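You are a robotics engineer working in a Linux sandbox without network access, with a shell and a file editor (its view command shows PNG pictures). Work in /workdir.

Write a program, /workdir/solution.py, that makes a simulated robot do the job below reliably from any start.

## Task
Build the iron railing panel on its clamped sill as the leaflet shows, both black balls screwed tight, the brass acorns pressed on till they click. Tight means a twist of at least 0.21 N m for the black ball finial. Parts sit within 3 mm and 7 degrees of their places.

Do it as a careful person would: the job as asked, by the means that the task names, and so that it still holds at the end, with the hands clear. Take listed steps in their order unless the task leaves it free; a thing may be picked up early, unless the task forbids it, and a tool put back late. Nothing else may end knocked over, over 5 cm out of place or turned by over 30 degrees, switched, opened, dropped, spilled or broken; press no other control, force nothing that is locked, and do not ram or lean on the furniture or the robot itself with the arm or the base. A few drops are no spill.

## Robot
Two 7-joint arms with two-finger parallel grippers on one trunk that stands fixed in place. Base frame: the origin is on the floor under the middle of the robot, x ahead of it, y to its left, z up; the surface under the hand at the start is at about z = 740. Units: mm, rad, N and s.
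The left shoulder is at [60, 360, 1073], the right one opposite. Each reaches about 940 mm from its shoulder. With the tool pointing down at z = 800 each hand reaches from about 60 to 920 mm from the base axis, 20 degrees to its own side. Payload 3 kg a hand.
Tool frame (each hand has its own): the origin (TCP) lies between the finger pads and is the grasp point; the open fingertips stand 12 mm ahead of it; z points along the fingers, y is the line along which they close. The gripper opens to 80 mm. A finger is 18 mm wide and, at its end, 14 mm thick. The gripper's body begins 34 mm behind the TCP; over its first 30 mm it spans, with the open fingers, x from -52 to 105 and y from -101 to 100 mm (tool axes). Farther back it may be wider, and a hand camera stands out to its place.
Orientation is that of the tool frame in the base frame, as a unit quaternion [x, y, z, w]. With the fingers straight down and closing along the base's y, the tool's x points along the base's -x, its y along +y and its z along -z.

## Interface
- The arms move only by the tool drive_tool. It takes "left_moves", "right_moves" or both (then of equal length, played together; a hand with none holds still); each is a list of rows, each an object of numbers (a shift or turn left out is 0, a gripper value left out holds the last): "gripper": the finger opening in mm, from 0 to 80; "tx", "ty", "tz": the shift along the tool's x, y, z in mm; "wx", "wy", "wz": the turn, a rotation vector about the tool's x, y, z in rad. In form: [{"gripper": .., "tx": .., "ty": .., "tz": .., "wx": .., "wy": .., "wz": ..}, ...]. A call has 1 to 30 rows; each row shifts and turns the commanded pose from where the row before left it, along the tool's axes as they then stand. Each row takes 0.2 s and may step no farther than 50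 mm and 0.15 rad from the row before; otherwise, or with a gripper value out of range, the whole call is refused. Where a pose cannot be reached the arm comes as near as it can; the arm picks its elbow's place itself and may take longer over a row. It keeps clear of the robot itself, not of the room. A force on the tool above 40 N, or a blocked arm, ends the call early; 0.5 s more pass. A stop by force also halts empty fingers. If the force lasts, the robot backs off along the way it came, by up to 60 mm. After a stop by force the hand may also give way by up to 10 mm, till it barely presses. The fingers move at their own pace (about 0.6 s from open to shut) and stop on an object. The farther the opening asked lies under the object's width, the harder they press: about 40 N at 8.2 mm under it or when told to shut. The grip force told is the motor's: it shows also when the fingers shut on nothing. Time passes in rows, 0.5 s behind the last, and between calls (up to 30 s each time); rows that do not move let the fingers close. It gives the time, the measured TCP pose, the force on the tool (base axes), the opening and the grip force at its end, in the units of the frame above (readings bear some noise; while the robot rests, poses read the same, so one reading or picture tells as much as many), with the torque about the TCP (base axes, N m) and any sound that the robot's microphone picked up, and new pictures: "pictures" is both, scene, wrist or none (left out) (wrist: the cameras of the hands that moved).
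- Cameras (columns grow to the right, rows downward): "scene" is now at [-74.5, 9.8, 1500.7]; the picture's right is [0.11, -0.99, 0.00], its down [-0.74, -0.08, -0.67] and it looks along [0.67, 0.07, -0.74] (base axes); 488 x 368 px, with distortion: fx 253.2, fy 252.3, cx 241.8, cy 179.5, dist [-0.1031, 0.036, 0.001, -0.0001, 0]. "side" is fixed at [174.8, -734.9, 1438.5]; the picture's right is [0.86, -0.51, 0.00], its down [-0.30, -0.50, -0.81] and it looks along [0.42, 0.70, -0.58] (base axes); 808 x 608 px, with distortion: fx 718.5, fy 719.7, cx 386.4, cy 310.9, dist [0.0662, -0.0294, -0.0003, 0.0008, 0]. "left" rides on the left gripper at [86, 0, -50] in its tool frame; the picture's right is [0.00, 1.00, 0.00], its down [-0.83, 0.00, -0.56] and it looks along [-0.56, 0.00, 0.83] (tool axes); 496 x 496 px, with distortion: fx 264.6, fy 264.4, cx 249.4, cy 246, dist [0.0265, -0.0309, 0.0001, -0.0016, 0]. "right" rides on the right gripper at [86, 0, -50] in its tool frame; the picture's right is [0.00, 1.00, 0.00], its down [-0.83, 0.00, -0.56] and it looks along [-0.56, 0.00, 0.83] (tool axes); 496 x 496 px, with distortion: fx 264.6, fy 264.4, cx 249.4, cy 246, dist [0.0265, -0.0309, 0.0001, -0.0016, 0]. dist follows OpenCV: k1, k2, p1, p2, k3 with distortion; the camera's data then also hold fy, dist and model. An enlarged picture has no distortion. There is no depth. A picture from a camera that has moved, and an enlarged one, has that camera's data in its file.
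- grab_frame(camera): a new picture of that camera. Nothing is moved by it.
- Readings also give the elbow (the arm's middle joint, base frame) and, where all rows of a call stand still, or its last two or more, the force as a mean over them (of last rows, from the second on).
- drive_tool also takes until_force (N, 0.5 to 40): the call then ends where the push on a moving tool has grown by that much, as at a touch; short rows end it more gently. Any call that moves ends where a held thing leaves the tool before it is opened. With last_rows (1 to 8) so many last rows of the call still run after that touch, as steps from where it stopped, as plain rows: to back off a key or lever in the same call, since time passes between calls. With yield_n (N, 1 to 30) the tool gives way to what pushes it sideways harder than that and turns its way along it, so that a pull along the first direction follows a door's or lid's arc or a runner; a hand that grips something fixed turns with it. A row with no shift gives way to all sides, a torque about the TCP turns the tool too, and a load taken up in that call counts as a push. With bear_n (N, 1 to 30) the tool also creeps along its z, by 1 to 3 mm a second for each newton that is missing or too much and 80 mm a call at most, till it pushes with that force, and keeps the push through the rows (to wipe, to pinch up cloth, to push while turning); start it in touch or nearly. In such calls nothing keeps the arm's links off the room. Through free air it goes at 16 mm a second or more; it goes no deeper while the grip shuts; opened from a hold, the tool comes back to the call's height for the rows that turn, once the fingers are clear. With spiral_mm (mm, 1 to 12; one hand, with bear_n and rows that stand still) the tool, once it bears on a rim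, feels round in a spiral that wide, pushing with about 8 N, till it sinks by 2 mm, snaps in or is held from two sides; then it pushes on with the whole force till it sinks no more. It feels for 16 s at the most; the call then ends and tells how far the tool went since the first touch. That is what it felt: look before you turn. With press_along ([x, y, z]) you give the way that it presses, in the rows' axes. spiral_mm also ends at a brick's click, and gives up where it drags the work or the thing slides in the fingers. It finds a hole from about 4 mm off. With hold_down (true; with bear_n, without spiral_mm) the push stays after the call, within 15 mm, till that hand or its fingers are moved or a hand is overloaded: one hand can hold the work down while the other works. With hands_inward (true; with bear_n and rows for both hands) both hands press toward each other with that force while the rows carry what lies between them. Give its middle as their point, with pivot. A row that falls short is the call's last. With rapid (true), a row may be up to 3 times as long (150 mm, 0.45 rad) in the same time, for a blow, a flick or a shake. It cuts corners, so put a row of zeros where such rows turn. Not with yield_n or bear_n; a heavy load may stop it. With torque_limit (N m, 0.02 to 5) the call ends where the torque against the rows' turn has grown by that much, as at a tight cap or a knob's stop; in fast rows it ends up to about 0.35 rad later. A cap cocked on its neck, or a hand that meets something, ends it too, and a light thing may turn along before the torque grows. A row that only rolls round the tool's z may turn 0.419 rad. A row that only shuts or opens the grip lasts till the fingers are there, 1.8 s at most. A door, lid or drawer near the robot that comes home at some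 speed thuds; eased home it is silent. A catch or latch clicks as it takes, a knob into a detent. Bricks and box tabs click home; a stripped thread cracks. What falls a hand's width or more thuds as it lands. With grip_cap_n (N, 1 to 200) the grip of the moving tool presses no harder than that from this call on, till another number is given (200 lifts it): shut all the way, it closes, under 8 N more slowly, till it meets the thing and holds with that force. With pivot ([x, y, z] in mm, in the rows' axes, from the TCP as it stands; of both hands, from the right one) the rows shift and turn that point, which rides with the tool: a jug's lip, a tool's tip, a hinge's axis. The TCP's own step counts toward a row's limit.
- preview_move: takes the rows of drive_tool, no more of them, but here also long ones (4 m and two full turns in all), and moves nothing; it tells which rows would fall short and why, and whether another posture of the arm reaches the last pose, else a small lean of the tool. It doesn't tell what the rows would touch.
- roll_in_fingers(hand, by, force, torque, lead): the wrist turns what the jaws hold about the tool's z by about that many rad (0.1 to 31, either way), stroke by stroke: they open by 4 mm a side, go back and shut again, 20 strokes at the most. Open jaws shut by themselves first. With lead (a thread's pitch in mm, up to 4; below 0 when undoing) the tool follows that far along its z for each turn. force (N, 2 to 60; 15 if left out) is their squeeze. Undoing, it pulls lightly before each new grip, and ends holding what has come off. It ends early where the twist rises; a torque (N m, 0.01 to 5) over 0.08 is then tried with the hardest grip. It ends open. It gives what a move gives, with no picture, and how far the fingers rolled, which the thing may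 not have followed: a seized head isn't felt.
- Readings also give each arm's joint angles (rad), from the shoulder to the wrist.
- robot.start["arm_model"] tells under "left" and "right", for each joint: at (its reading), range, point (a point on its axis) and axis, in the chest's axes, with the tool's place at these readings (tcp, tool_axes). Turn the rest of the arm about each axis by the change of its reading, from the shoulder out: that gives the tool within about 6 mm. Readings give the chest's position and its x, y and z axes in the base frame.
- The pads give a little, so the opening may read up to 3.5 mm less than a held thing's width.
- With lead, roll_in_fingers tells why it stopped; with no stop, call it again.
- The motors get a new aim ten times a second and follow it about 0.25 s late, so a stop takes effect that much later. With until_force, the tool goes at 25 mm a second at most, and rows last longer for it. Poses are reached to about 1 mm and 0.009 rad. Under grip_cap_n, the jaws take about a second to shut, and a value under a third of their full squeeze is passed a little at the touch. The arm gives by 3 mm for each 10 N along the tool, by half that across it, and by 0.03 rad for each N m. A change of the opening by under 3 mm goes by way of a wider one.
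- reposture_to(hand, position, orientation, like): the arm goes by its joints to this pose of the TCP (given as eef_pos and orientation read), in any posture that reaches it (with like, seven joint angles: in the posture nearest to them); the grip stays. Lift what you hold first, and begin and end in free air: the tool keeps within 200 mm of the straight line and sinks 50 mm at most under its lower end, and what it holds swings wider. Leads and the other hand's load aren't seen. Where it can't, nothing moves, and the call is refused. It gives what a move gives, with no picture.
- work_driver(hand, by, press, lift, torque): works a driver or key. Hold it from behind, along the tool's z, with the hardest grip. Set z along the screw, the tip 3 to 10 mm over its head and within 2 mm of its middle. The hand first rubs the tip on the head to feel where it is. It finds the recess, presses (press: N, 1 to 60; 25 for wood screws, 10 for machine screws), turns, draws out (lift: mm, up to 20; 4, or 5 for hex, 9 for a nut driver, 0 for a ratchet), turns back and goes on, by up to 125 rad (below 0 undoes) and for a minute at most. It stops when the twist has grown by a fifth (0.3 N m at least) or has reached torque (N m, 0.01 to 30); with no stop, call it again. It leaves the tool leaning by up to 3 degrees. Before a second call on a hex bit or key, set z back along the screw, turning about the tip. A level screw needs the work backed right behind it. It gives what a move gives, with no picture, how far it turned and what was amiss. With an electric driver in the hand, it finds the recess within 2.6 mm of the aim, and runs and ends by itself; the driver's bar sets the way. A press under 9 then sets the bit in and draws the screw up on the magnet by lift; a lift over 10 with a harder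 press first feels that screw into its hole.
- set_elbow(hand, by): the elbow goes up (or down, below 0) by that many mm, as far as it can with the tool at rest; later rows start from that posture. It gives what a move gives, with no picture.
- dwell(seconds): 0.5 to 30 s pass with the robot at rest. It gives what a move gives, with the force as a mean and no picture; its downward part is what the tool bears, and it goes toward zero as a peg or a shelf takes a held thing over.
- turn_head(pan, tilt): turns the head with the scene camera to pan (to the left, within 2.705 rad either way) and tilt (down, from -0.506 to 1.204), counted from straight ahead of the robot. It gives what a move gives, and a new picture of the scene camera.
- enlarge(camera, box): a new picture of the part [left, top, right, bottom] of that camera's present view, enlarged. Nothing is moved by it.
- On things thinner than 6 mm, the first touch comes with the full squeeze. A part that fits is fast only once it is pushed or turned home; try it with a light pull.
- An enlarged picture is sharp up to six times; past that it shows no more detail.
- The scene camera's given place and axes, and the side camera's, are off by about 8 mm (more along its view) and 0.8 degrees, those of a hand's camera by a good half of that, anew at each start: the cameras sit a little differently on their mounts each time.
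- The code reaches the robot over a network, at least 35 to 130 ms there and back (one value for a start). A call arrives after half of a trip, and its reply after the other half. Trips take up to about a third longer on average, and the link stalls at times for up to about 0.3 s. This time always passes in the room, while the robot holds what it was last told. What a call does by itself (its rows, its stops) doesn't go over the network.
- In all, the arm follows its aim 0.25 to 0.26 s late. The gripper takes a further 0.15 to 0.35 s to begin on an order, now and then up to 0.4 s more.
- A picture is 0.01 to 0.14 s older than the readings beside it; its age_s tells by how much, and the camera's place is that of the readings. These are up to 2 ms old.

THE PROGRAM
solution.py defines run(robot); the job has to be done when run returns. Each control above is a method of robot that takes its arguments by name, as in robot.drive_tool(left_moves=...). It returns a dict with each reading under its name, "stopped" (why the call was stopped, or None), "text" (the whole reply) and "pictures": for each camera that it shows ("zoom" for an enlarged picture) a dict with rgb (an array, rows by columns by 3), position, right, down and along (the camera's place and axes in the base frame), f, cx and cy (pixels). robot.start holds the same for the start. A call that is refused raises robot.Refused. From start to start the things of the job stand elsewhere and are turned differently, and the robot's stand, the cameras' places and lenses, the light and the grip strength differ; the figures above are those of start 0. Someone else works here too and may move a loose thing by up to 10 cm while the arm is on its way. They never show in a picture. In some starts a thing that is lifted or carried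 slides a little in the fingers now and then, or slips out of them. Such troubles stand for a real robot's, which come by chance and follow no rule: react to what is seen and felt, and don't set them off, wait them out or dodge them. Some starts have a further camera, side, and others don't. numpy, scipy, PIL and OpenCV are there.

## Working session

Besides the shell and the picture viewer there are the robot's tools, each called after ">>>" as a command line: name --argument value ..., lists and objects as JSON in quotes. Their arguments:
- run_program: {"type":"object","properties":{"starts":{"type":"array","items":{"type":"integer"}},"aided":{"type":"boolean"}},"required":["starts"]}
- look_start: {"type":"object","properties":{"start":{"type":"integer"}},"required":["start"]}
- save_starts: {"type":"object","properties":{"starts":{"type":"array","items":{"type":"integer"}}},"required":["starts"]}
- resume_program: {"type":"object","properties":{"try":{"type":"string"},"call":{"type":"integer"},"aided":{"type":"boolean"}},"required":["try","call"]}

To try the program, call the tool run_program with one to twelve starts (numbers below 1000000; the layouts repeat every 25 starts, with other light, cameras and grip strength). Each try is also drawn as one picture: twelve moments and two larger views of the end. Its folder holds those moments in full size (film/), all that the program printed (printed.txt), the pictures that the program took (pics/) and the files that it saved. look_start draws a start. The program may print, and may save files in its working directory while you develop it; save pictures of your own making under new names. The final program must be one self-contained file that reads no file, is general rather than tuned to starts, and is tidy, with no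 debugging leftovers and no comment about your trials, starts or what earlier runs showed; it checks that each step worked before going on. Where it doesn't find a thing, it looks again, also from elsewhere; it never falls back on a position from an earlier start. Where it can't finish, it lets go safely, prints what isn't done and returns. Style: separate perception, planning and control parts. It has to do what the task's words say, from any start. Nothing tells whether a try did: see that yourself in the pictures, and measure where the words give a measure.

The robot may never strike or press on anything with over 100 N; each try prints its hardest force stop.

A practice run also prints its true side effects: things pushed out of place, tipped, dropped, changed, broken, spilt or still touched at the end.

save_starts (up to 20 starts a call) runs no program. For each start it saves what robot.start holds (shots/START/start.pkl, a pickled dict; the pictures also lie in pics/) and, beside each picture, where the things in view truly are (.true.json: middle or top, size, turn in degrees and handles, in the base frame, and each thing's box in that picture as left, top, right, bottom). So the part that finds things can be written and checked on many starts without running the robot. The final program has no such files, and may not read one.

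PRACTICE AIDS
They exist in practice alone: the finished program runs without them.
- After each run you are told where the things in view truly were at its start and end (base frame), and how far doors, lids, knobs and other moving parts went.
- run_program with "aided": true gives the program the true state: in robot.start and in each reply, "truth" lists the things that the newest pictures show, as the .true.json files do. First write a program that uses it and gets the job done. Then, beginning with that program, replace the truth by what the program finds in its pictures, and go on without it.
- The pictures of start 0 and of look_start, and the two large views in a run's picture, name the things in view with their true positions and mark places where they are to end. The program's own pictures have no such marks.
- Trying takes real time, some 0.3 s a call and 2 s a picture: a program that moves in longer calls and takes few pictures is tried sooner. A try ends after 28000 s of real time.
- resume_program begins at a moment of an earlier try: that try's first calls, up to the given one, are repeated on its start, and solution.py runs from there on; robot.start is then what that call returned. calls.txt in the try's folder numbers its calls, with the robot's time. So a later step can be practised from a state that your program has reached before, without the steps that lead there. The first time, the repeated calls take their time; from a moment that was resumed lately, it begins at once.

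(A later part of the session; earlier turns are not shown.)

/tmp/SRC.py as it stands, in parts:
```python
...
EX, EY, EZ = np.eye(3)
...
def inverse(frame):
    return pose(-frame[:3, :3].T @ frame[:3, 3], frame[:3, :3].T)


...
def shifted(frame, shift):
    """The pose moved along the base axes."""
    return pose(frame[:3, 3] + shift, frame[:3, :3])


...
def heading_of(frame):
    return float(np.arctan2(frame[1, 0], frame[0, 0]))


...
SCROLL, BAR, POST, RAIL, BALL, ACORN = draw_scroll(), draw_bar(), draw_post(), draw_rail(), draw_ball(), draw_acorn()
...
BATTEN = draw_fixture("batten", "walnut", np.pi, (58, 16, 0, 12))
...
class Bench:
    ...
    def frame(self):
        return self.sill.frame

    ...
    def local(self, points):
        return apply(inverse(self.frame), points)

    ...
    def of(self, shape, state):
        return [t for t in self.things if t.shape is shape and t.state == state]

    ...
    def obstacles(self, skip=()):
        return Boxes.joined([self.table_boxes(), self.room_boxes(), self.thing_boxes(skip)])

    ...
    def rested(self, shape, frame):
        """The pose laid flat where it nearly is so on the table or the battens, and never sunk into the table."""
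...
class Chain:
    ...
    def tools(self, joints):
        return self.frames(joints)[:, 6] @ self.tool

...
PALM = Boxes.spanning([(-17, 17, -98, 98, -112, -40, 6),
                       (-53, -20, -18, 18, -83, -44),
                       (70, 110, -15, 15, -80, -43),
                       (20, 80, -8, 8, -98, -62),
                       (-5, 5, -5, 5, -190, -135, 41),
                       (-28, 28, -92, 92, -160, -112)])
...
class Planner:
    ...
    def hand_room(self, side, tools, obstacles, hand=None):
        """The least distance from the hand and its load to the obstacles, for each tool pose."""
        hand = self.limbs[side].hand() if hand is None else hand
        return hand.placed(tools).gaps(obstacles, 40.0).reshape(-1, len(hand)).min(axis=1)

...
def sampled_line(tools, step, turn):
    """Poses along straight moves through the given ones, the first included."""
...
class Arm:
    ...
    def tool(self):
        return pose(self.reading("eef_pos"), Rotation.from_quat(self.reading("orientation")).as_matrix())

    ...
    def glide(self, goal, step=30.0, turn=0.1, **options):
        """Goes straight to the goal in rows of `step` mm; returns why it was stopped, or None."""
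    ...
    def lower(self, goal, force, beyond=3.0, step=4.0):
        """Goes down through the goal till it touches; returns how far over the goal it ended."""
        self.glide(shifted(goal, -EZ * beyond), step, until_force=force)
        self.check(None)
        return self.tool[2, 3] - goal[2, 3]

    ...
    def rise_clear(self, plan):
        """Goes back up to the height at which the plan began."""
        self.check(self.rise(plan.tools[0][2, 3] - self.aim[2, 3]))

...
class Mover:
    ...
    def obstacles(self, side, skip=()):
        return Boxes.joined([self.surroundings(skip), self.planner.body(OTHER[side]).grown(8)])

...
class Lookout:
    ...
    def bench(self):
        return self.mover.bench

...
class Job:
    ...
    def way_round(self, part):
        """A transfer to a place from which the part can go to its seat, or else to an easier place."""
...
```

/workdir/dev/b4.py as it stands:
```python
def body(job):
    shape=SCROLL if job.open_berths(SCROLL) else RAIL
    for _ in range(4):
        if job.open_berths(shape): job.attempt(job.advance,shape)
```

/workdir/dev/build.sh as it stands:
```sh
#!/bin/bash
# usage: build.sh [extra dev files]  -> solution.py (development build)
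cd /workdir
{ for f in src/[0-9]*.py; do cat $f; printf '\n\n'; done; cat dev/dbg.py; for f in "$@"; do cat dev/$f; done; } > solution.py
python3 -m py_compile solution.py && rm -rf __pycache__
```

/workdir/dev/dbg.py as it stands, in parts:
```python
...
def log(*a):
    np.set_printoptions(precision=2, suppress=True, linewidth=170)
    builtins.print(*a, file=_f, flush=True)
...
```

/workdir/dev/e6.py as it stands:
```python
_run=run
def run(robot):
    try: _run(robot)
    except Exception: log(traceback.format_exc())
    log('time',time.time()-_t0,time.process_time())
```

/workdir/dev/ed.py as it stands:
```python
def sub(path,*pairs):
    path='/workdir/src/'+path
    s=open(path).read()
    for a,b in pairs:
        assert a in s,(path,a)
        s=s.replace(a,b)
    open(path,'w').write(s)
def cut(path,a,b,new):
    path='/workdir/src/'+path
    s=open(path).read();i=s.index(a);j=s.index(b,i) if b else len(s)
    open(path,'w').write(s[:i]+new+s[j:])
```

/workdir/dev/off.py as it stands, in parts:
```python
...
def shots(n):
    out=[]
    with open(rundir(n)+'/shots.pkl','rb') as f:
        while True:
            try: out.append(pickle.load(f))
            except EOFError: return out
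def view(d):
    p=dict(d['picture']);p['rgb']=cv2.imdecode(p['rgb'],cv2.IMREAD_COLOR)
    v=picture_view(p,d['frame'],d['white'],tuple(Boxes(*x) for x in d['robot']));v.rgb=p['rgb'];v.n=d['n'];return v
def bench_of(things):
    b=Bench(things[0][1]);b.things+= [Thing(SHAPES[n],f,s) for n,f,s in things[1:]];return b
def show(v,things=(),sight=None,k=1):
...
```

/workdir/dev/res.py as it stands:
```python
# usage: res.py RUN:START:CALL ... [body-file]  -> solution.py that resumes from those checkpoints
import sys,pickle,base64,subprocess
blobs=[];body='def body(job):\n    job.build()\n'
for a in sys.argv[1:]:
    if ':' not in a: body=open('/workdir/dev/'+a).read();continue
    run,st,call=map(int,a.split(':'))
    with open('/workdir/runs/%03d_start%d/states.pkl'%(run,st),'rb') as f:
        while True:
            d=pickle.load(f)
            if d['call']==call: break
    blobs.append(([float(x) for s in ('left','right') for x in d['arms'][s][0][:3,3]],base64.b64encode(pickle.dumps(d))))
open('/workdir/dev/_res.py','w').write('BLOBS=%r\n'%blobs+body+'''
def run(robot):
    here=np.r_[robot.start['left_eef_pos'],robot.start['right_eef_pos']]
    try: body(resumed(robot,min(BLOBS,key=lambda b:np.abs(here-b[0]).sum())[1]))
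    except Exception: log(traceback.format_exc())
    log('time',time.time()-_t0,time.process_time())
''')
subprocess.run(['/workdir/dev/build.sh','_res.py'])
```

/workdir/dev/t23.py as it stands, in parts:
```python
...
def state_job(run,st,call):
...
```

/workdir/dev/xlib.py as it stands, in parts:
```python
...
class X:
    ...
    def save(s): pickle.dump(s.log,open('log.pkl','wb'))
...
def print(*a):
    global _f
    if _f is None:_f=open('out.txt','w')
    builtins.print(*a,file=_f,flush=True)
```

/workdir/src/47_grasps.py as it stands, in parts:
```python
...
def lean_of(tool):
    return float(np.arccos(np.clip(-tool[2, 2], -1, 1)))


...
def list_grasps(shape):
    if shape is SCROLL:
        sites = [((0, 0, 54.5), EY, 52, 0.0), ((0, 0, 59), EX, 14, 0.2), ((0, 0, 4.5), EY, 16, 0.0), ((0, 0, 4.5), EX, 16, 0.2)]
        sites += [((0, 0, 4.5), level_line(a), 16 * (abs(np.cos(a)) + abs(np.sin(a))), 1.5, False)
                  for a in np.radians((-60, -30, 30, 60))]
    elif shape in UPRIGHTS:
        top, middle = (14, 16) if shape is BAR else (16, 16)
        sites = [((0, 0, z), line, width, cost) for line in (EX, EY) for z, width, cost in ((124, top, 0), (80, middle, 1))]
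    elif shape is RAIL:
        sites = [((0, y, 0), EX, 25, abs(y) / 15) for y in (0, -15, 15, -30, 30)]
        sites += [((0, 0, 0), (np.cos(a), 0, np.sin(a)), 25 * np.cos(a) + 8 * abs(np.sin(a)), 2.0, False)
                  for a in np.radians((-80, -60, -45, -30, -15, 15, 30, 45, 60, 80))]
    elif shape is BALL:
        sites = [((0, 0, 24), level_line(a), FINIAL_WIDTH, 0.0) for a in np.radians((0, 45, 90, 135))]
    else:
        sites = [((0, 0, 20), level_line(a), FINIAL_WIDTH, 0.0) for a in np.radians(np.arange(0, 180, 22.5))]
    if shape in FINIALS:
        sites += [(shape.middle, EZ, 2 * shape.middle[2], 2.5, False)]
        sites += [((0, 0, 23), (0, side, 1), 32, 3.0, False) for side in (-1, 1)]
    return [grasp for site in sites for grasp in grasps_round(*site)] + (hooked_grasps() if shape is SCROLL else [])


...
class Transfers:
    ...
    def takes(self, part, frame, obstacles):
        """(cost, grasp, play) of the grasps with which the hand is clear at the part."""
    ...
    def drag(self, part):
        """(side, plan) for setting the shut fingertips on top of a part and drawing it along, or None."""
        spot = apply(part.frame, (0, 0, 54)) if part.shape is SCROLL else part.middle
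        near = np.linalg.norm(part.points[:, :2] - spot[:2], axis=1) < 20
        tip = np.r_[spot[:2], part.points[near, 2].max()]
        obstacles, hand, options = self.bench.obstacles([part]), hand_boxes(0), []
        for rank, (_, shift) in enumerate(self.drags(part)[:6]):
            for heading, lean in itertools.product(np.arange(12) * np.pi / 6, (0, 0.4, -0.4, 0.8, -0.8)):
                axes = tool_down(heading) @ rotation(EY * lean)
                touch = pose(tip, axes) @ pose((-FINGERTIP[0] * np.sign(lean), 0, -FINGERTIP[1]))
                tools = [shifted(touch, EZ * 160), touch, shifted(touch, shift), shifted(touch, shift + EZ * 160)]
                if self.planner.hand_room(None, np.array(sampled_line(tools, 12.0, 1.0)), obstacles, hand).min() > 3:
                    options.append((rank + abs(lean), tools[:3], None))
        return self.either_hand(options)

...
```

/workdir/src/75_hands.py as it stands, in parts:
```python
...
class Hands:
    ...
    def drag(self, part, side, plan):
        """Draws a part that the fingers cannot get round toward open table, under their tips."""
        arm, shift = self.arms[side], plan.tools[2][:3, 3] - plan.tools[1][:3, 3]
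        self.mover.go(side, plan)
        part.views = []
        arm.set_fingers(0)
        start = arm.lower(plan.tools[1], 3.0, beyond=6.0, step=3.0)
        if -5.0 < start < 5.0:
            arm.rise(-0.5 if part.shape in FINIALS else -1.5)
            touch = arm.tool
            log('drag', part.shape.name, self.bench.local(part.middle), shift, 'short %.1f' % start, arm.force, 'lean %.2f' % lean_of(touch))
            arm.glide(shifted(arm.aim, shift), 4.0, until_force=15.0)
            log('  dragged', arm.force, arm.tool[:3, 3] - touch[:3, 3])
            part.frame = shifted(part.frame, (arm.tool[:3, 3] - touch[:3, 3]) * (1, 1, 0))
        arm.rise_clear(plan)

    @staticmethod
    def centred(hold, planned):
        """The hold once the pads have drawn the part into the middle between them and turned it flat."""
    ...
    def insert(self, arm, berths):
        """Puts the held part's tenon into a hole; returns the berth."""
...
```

View /workdir/runs/023_start26/film.png

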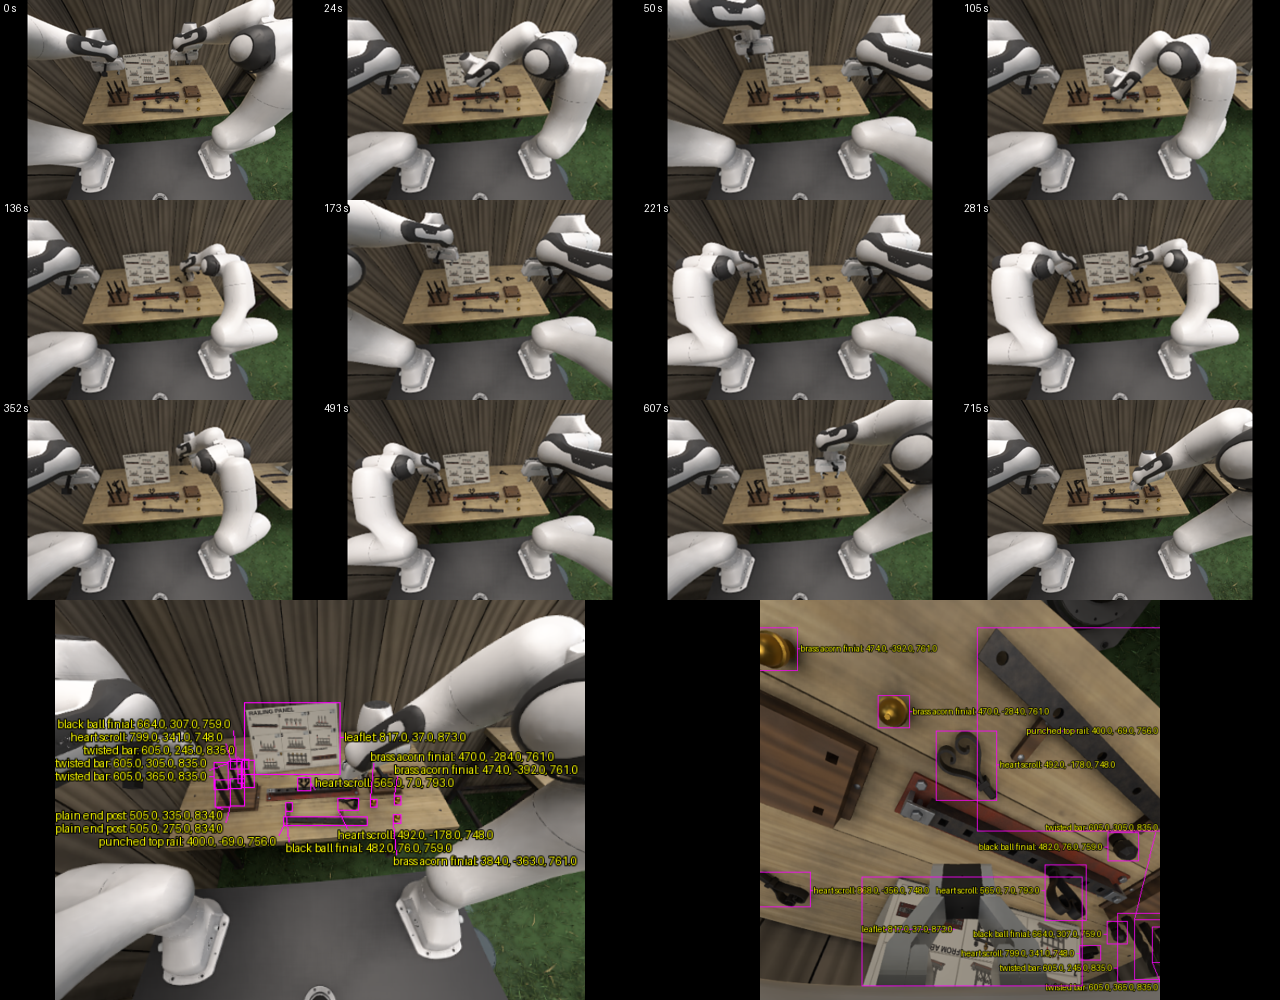

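```bash
cd /workdir/dev; cat > /tmp/e.py <<'E'
import sys; sys.path.insert(0,'/workdir/dev')
from ed import *
cut('75_hands.py','''        start = arm.lower(plan.tools[1], 3.0, beyond=6.0''','''        arm.rise_clear(plan)

    @staticmethod
    def centred''','''        if abs(arm.lower(plan.tools[1], 3.0, beyond=6.0, step=3.0)) < 5.0:
            touch = arm.tool
            log('drag', part.shape.name, self.bench.local(part.middle), shift, arm.force, 'lean %.2f' % lean_of(touch))
            arm.glide(shifted(arm.aim, shift), 2.0, bear_n=6.0, press_along=(-touch[2, :3]).tolist())
            arm.aim = arm.tool
            log('  dragged', arm.force, arm.tool[:3, 3] - touch[:3, 3])
            part.frame = self.bench.rested(part.shape, shifted(part.frame, arm.tool[:3, 3] - touch[:3, 3]))
''')
sub('47_grasps.py',
('''                if self.planner.hand_room(None, np.array(sampled_line(tools, 12.0, 1.0)), obstacles, hand).min() > 3:
''','''                sunk = [shifted(tool, EZ * (self.bench.level - tip[2])) for tool in tools[1:3]]
                if (self.planner.hand_room(None, np.array(sampled_line(tools, 12.0, 1.0)), obstacles, hand).min() > 3
                        and self.planner.hand_room(None, np.array(sunk), obstacles, PALM).min() > 0):
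'''))
E
python3 /tmp/e.py; python3 res.py 21:26:305 b4.py
```

```text
(no output)
```

>>> resume_program --try "021_start26" --call 305

```text
start 26: the program ran to its end; ended at 646 s after 58 calls; force stops 0; side effects: none; picture: runs/025_start26/film.png
truly, at the start (base frame, mm): twisted bar middle [605.0, 365.0, 835.0], turned -90.0 degrees; twisted bar middle [605.0, 305.0, 835.0], turned -90.0 degrees; twisted bar middle [605.0, 245.0, 835.0], turned -90.0 degrees; plain end post middle [505.0, 335.0, 834.0], turned -90.0 degrees; plain end post middle [505.0, 275.0, 834.0], turned -90.0 degrees; heart scroll middle [753.0, -276.0, 748.0], turned 120.0 degrees; heart scroll middle [520.0, -63.0, 753.0], turned -149.0 degrees; heart scroll middle [521.0, -180.0, 753.0], turned -24.0 degrees; heart scroll middle [632.0, -60.0, 750.0], turned -119.0 degrees; punched top rail middle [400.0, -69.0, 756.0], turned -97.0 degrees; black ball finial middle [482.0, 76.0, 759.0], turned 63.0 degrees; black ball finial middle [664.0, 307.0, 759.0], turned 161.0 degrees; brass acorn finial middle [474.0, -392.0, 761.0], turned 159.0 degrees; brass acorn finial middle [470.0, -284.0, 761.0], turned -86.0 degrees; brass acorn finial middle [384.0, -363.0, 761.0], turned 114.0 degrees; leaflet middle [817.0, 37.0, 873.0], turned -86.0 degrees
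truly, at the end (base frame, mm): twisted bar middle [605.0, 365.0, 835.0], turned -90.0 degrees; twisted bar middle [605.0, 305.0, 835.0], turned -90.0 degrees; twisted bar middle [605.0, 245.0, 835.0], turned -90.0 degrees; plain end post middle [505.0, 335.0, 834.0], turned -90.0 degrees; plain end post middle [505.0, 275.0, 834.0], turned -90.0 degrees; heart scroll middle [565.0, 7.0, 793.0], turned 90.0 degrees; heart scroll middle [868.0, -356.0, 748.0], turned 143.0 degrees; heart scroll middle [565.0, -68.0, 793.0], turned 90.0 degrees; heart scroll middle [799.0, 341.0, 748.0], turned -159.0 degrees; punched top rail middle [400.0, -69.0, 756.0], turned -97.0 degrees; black ball finial middle [482.0, 76.0, 759.0], turned 63.0 degrees; black ball finial middle [664.0, 307.0, 759.0], turned 161.0 degrees; brass acorn finial middle [474.0, -392.0, 761.0], turned 159.0 degrees; brass acorn finial middle [470.0, -284.0, 761.0], turned -86.0 degrees; brass acorn finial middle [384.0, -363.0, 761.0], turned 114.0 degrees; leaflet middle [817.0, 37.0, 873.0], turned -86.0 degrees
```

```bash
cd /workdir/runs; cut -c1-200 025_start26/out.txt
```

```text
inspect scroll [0, 1] 0.99 0.85 [ -44.35 -150.21   12.41] (0.32837279785006557, 0.0062097752232748065)
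drag scroll [ -44.35 -150.21   12.41] [-50.   0.   0.] [-0.5  0.2  0.1] lean 0.00
  dragged [1.1 0.8 6.3] [-48.4   0.4  -5.1]
-- call 321 t 580.5 real 36 cpu 5
inspect scroll [2, 3] 1.00 0.92 [ -88.34 -149.52    7.75] (7.424564251644451, 0.13908877888540333)
transfer scroll [ -88.34 -149.52    7.75] -> seat [ -0.  -37.5  28.8] right width 52 cost 4.88 leans 0.26 1.31
still there scroll 4 1.00 0.91 2.0
grip scroll right short 0.5 gap 51.8 of 52.0 [-0.5 -0.7  0.1] lean 0.26
held scroll [5, 6] 0.53 0.96 slide [ 0.78 -0.32  1.27] turn [ -0.82 -25.06   2.37]
insert scroll [ -0.  -37.5  28.8] short 1.2 [0.1 0.  0.1] lean 1.33
seated? scroll [7, 8] 0.71 0.98 [-0.42 -0.42  0.29] lean 0.014
-- call 363 t 646.2 real 90 cpu 8
time 89.76121950149536 8.100426615
```

```bash
cd /workdir/dev; cat > t28.py <<'E'
from t23 import *
S=shots((21,35));ims=[]
b=bench_of(S[26]['things']);r=[t for t in b.things if t.shape is RAIL][0]
print(inverse(b.frame)@r.frame,[ (b.local(t.frame[:3,3]),heading_of(t.frame)) for t in b.of(BATTEN,'fixed')])
for k in (23,24,25,26):
    d=S[k];v=view(d)
    ims.append(cv2.resize(show(v,[r],k=2),(750,750)))
Image.fromarray(np.vstack([np.hstack(ims[i:i+2]) for i in range(0,4,2)])).save('/workdir/pics/m.png')
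E
python3 t28.py; sed -n '104,120p' ../runs/021_start35/trace.txt | cut -c1-260
```

```text
[[  -0.9    -0.06    0.44 -103.19]
 [   0.06   -1.     -0.     30.03]
 [   0.44    0.03    0.9    13.56]
 [   0.      0.      0.      1.  ]] [(array([-151.47, -112.22,    0.  ]), -0.002482560398616006), (array([-140.91,  111.53,    0.  ]), -0.0026983453853097637)]
104 333/3.2 None enlarge {'camera': 'left', 'box': [44, 41, 450, 447]} ['1.20 times; it has an f, cx and cy of its own']
105 340/3.7 182.2 reposture_to {'hand': 'left'} [[411.2, 53.5, 809.5], [-0.6, 0.3, -1.1], 80.2, 0.1]
106 341/1.0 183.3 dwell {'seconds': 0.5} []
107 344/2.9 None grab_frame {'camera': 'left'} []
108 347/2.1 185.0 drive_tool {'left_moves': [{'gripper': 39.651}]} [[411.0, 53.1, 809.6], [0.6, 0.0, -0.4], 40.2, 0.1]
109 347/0.7 185.8 drive_tool {'left_moves': [{'tx': -0.025, 'ty': 0.071, 'tz': 0.013}]} [[411.0, 53.1, 809.6], [-0.8, -0.4, -0.8], 40.2, 0.0]
110 350/2.4 188.3 drive_tool {'left_moves': 10, 'until_force': 5.0} [[411.6, 53.3, 761.6], [0.4, 0.3, 0.7], 40.2, 0.0]
111 353/2.8 189.5 drive_tool {'left_moves': [{'gripper': 0.0}]} [[411.8, 53.5, 761.5], [0.1, 0.7, -1.0], 25.2, 30.2]
112 355/2.3 191.0 drive_tool {'left_moves': 5} [[412.1, 53.9, 809.4], [2.8, 0.4, -5.6], 7.9, 29.8]
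113 362/6.6 193.3 reposture_to {'hand': 'left'} [[411.4, 53.4, 962.5], [0.8, 0.7, -4.7], 7.9, 30.1]
114 370/8.0 196.5 reposture_to {'hand': 'left'} [[525.2, 519.6, 962.5], [0.9, 0.2, -4.5], 7.8, 30.1]
115 373/2.5 197.5 reposture_to {'hand': 'left'} [[524.7, 520.0, 903.1], [0.0, 0.4, -4.0], 7.8, 30.2]
116 388/15.6 204.8 drive_tool {'left_moves': 30, 'until_force': 3.0} [[523.9, 518.5, 812.0], [-0.7, 0.2, -4.8], 7.8, 30.6]
117 394/6.0 207.2 drive_tool {'left_moves': 20, 'until_force': 3.0} ["stopped in row 9 (left hand): the force on the tool changed by as much as was asked; the commanded pose now lies on the row's line, as far along as the tool got", [523.6, 519.2, 791.3], [1.0
118 396/1.7 208.4 drive_tool {'left_moves': [{'gripper': 39.651}]} [[523.8, 519.1, 791.6], [0.1, 0.3, 0.1], 40.1, 0.1]
119 399/2.7 210.9 drive_tool {'left_moves': 10} [[523.7, 518.7, 902.6], [-1.0, 0.1, -0.3], 40.1, 0.2]
120 400/1.6 212.5 drive_tool {'left_moves': [{'gripper': 80.0}]} [[523.8, 518.9, 902.5], [-0.9, 0.1, -0.1], 80.1, 0.1]
```

View /workdir/pics/m.png

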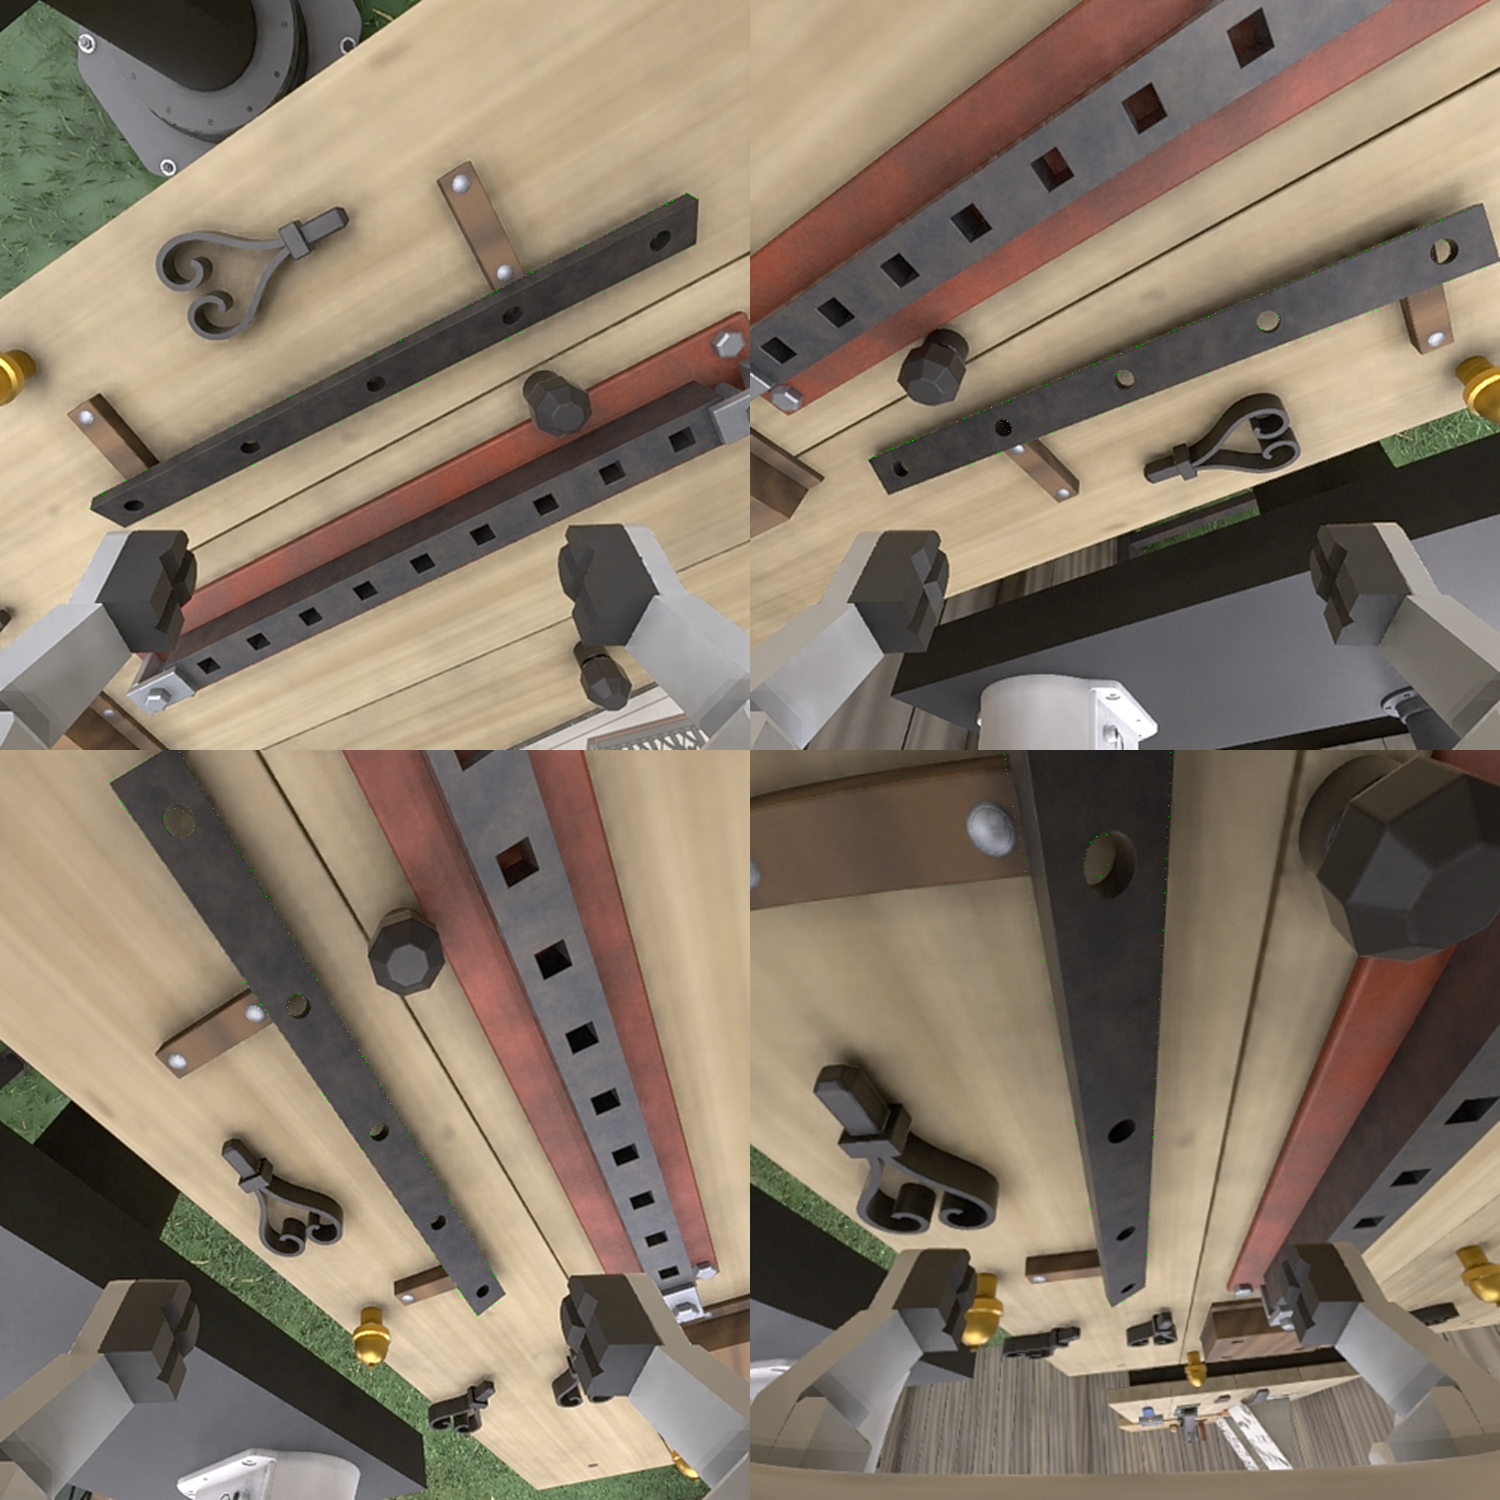

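```bash
cd /workdir/dev; cat > /tmp/e.py <<'E'
import sys; sys.path.insert(0,'/workdir/dev')
from ed import *
sub('47_grasps.py',('''25 * np.cos(a) + 8 * abs(np.sin(a)), 2.0, False)
                  for a in np.radians((-80, -60, -45, -30, -15, 15, 30, 45, 60, 80))]''','''25 * np.cos(a) + 8 * abs(np.sin(a)), 2.0 if abs(a) < 0.3 else 7.0, False)
                  for a in np.radians((-80, -60, -45, -30, -15, -8, 8, 15, 30, 45, 60, 80))]'''))
E
python3 /tmp/e.py; cat > t32.py <<'E'
from t23 import *
job=state_job(21,35,94);b=job.bench;p=b.of(RAIL,'loose')[0]
p.frame=[f for n,f,s in shots((21,35))[26]['things'] if n=='rail'][0]
T=job.transfers.takes(p,p.frame,b.obstacles([p]))
print(sorted((round(t[0],1),round(t[1].width,1),round(lean_of(p.frame@t[1].hold),2)) for t in T)[:30])
t=time.time();w=job.way_round(p);print('  way',w and (w.cost,w.side,b.local(w.berth.frame[:3,3]),w.grasp.hold,w.grasp.width),time.time()-t)
d=job.transfers.drag(p);print(d and d[1].tools[2][:3,3]-d[1].tools[1][:3,3])
E
python3 t32.py
```

```text
[(np.float64(2.1), np.float64(26.2), 0.19), (np.float64(2.1), np.float64(26.2), 0.19), (np.float64(2.2), np.float64(26.2), 0.19), (np.float64(2.2), np.float64(26.2), 0.19), (np.float64(2.3), np.float64(26.2), 0.19), (np.float64(2.3), np.float64(26.2), 0.19), (np.float64(2.3), np.float64(26.2), 0.19), (np.float64(2.3), np.float64(26.2), 0.19), (np.float64(2.4), np.float64(26.2), 0.19), (np.float64(2.4), np.float64(26.2), 0.19), (np.float64(2.4), np.float64(26.2), 0.19), (np.float64(2.4), np.float64(26.2), 0.19), (np.float64(2.4), np.float64(26.2), 0.19), (np.float64(2.4), np.float64(26.2), 0.19), (np.float64(2.4), np.float64(26.2), 0.3), (np.float64(2.4), np.float64(26.2), 0.3), (np.float64(2.4), np.float64(26.2), 0.3), (np.float64(2.4), np.float64(26.2), 0.3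), (np.float64(2.5), np.float64(26.2), 0.34), (np.float64(2.5), np.float64(26.2), 0.34), (np.float64(7.0), np.float64(25.7), 0.08), (np.float64(7.0), np.float64(25.7), 0.08), (np.float64(7.1), np.float64(25.7), 0.08), (np.float64(7.1), np.float64(25.7), 0.08), (np.float64(7.1), np.float64(25.7), 0.25), (np.float64(7.1), np.float64(25.7), 0.25), (np.float64(7.1), np.float64(25.7), 0.3), (np.float64(7.1), np.float64(25.7), 0.3), (np.float64(7.2), np.float64(25.7), 0.08), (np.float64(7.2), np.float64(25.7), 0.08)]
  way (np.float64(8.826051599134273), 'left', array([ 10.  , 500.  ,   7.52]), array([[-0.07,  0.97, -0.25,  2.5 ],
       [ 0.97,  0.  , -0.26,  2.59],
       [-0.25, -0.26, -0.93,  9.33],
       [ 0.  ,  0.  ,  0.  ,  1.  ]]), np.float64(26.218698018046872)) 2.0030694007873535
[24.95 -1.54  0.  ]
```

```bash
cd /workdir; dev/build.sh e6.py; cat > dev/chk.py <<'E'
# usage: chk.py RUN -> short account of each try of the batch
import sys,glob,re,collections
for d in sorted(glob.glob('/workdir/runs/%03d_*'%int(sys.argv[1])),key=lambda d:int(d.split('start')[1])):
    P=open(d+'/printed.txt').read().strip().split('\n');O=open(d+'/out.txt').read()
    c=collections.Counter(l[9:] for l in P if l.startswith('Setback'))
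    T=open(d+'/trace.txt').read()
    t=re.findall(r'-- call (\d+) t ([\d.]+)',O)
    print(d.split('start')[1],'(%d)'%(int(d.split('start')[1])%25),[l for l in P if not l.startswith('Setback')][-2:],t[-1:] ,'hook',O.count('width 19.5'),'drag',O.count('\ndrag'),'leant',T.count('leant'),'refused',T.count('REFUSED'),'thud',T.count('thud'),'Traceback',O.count('Traceback'))
    for k,v in c.items(): print('      ',v,k[:150])
E
```

```text
(no output)
```

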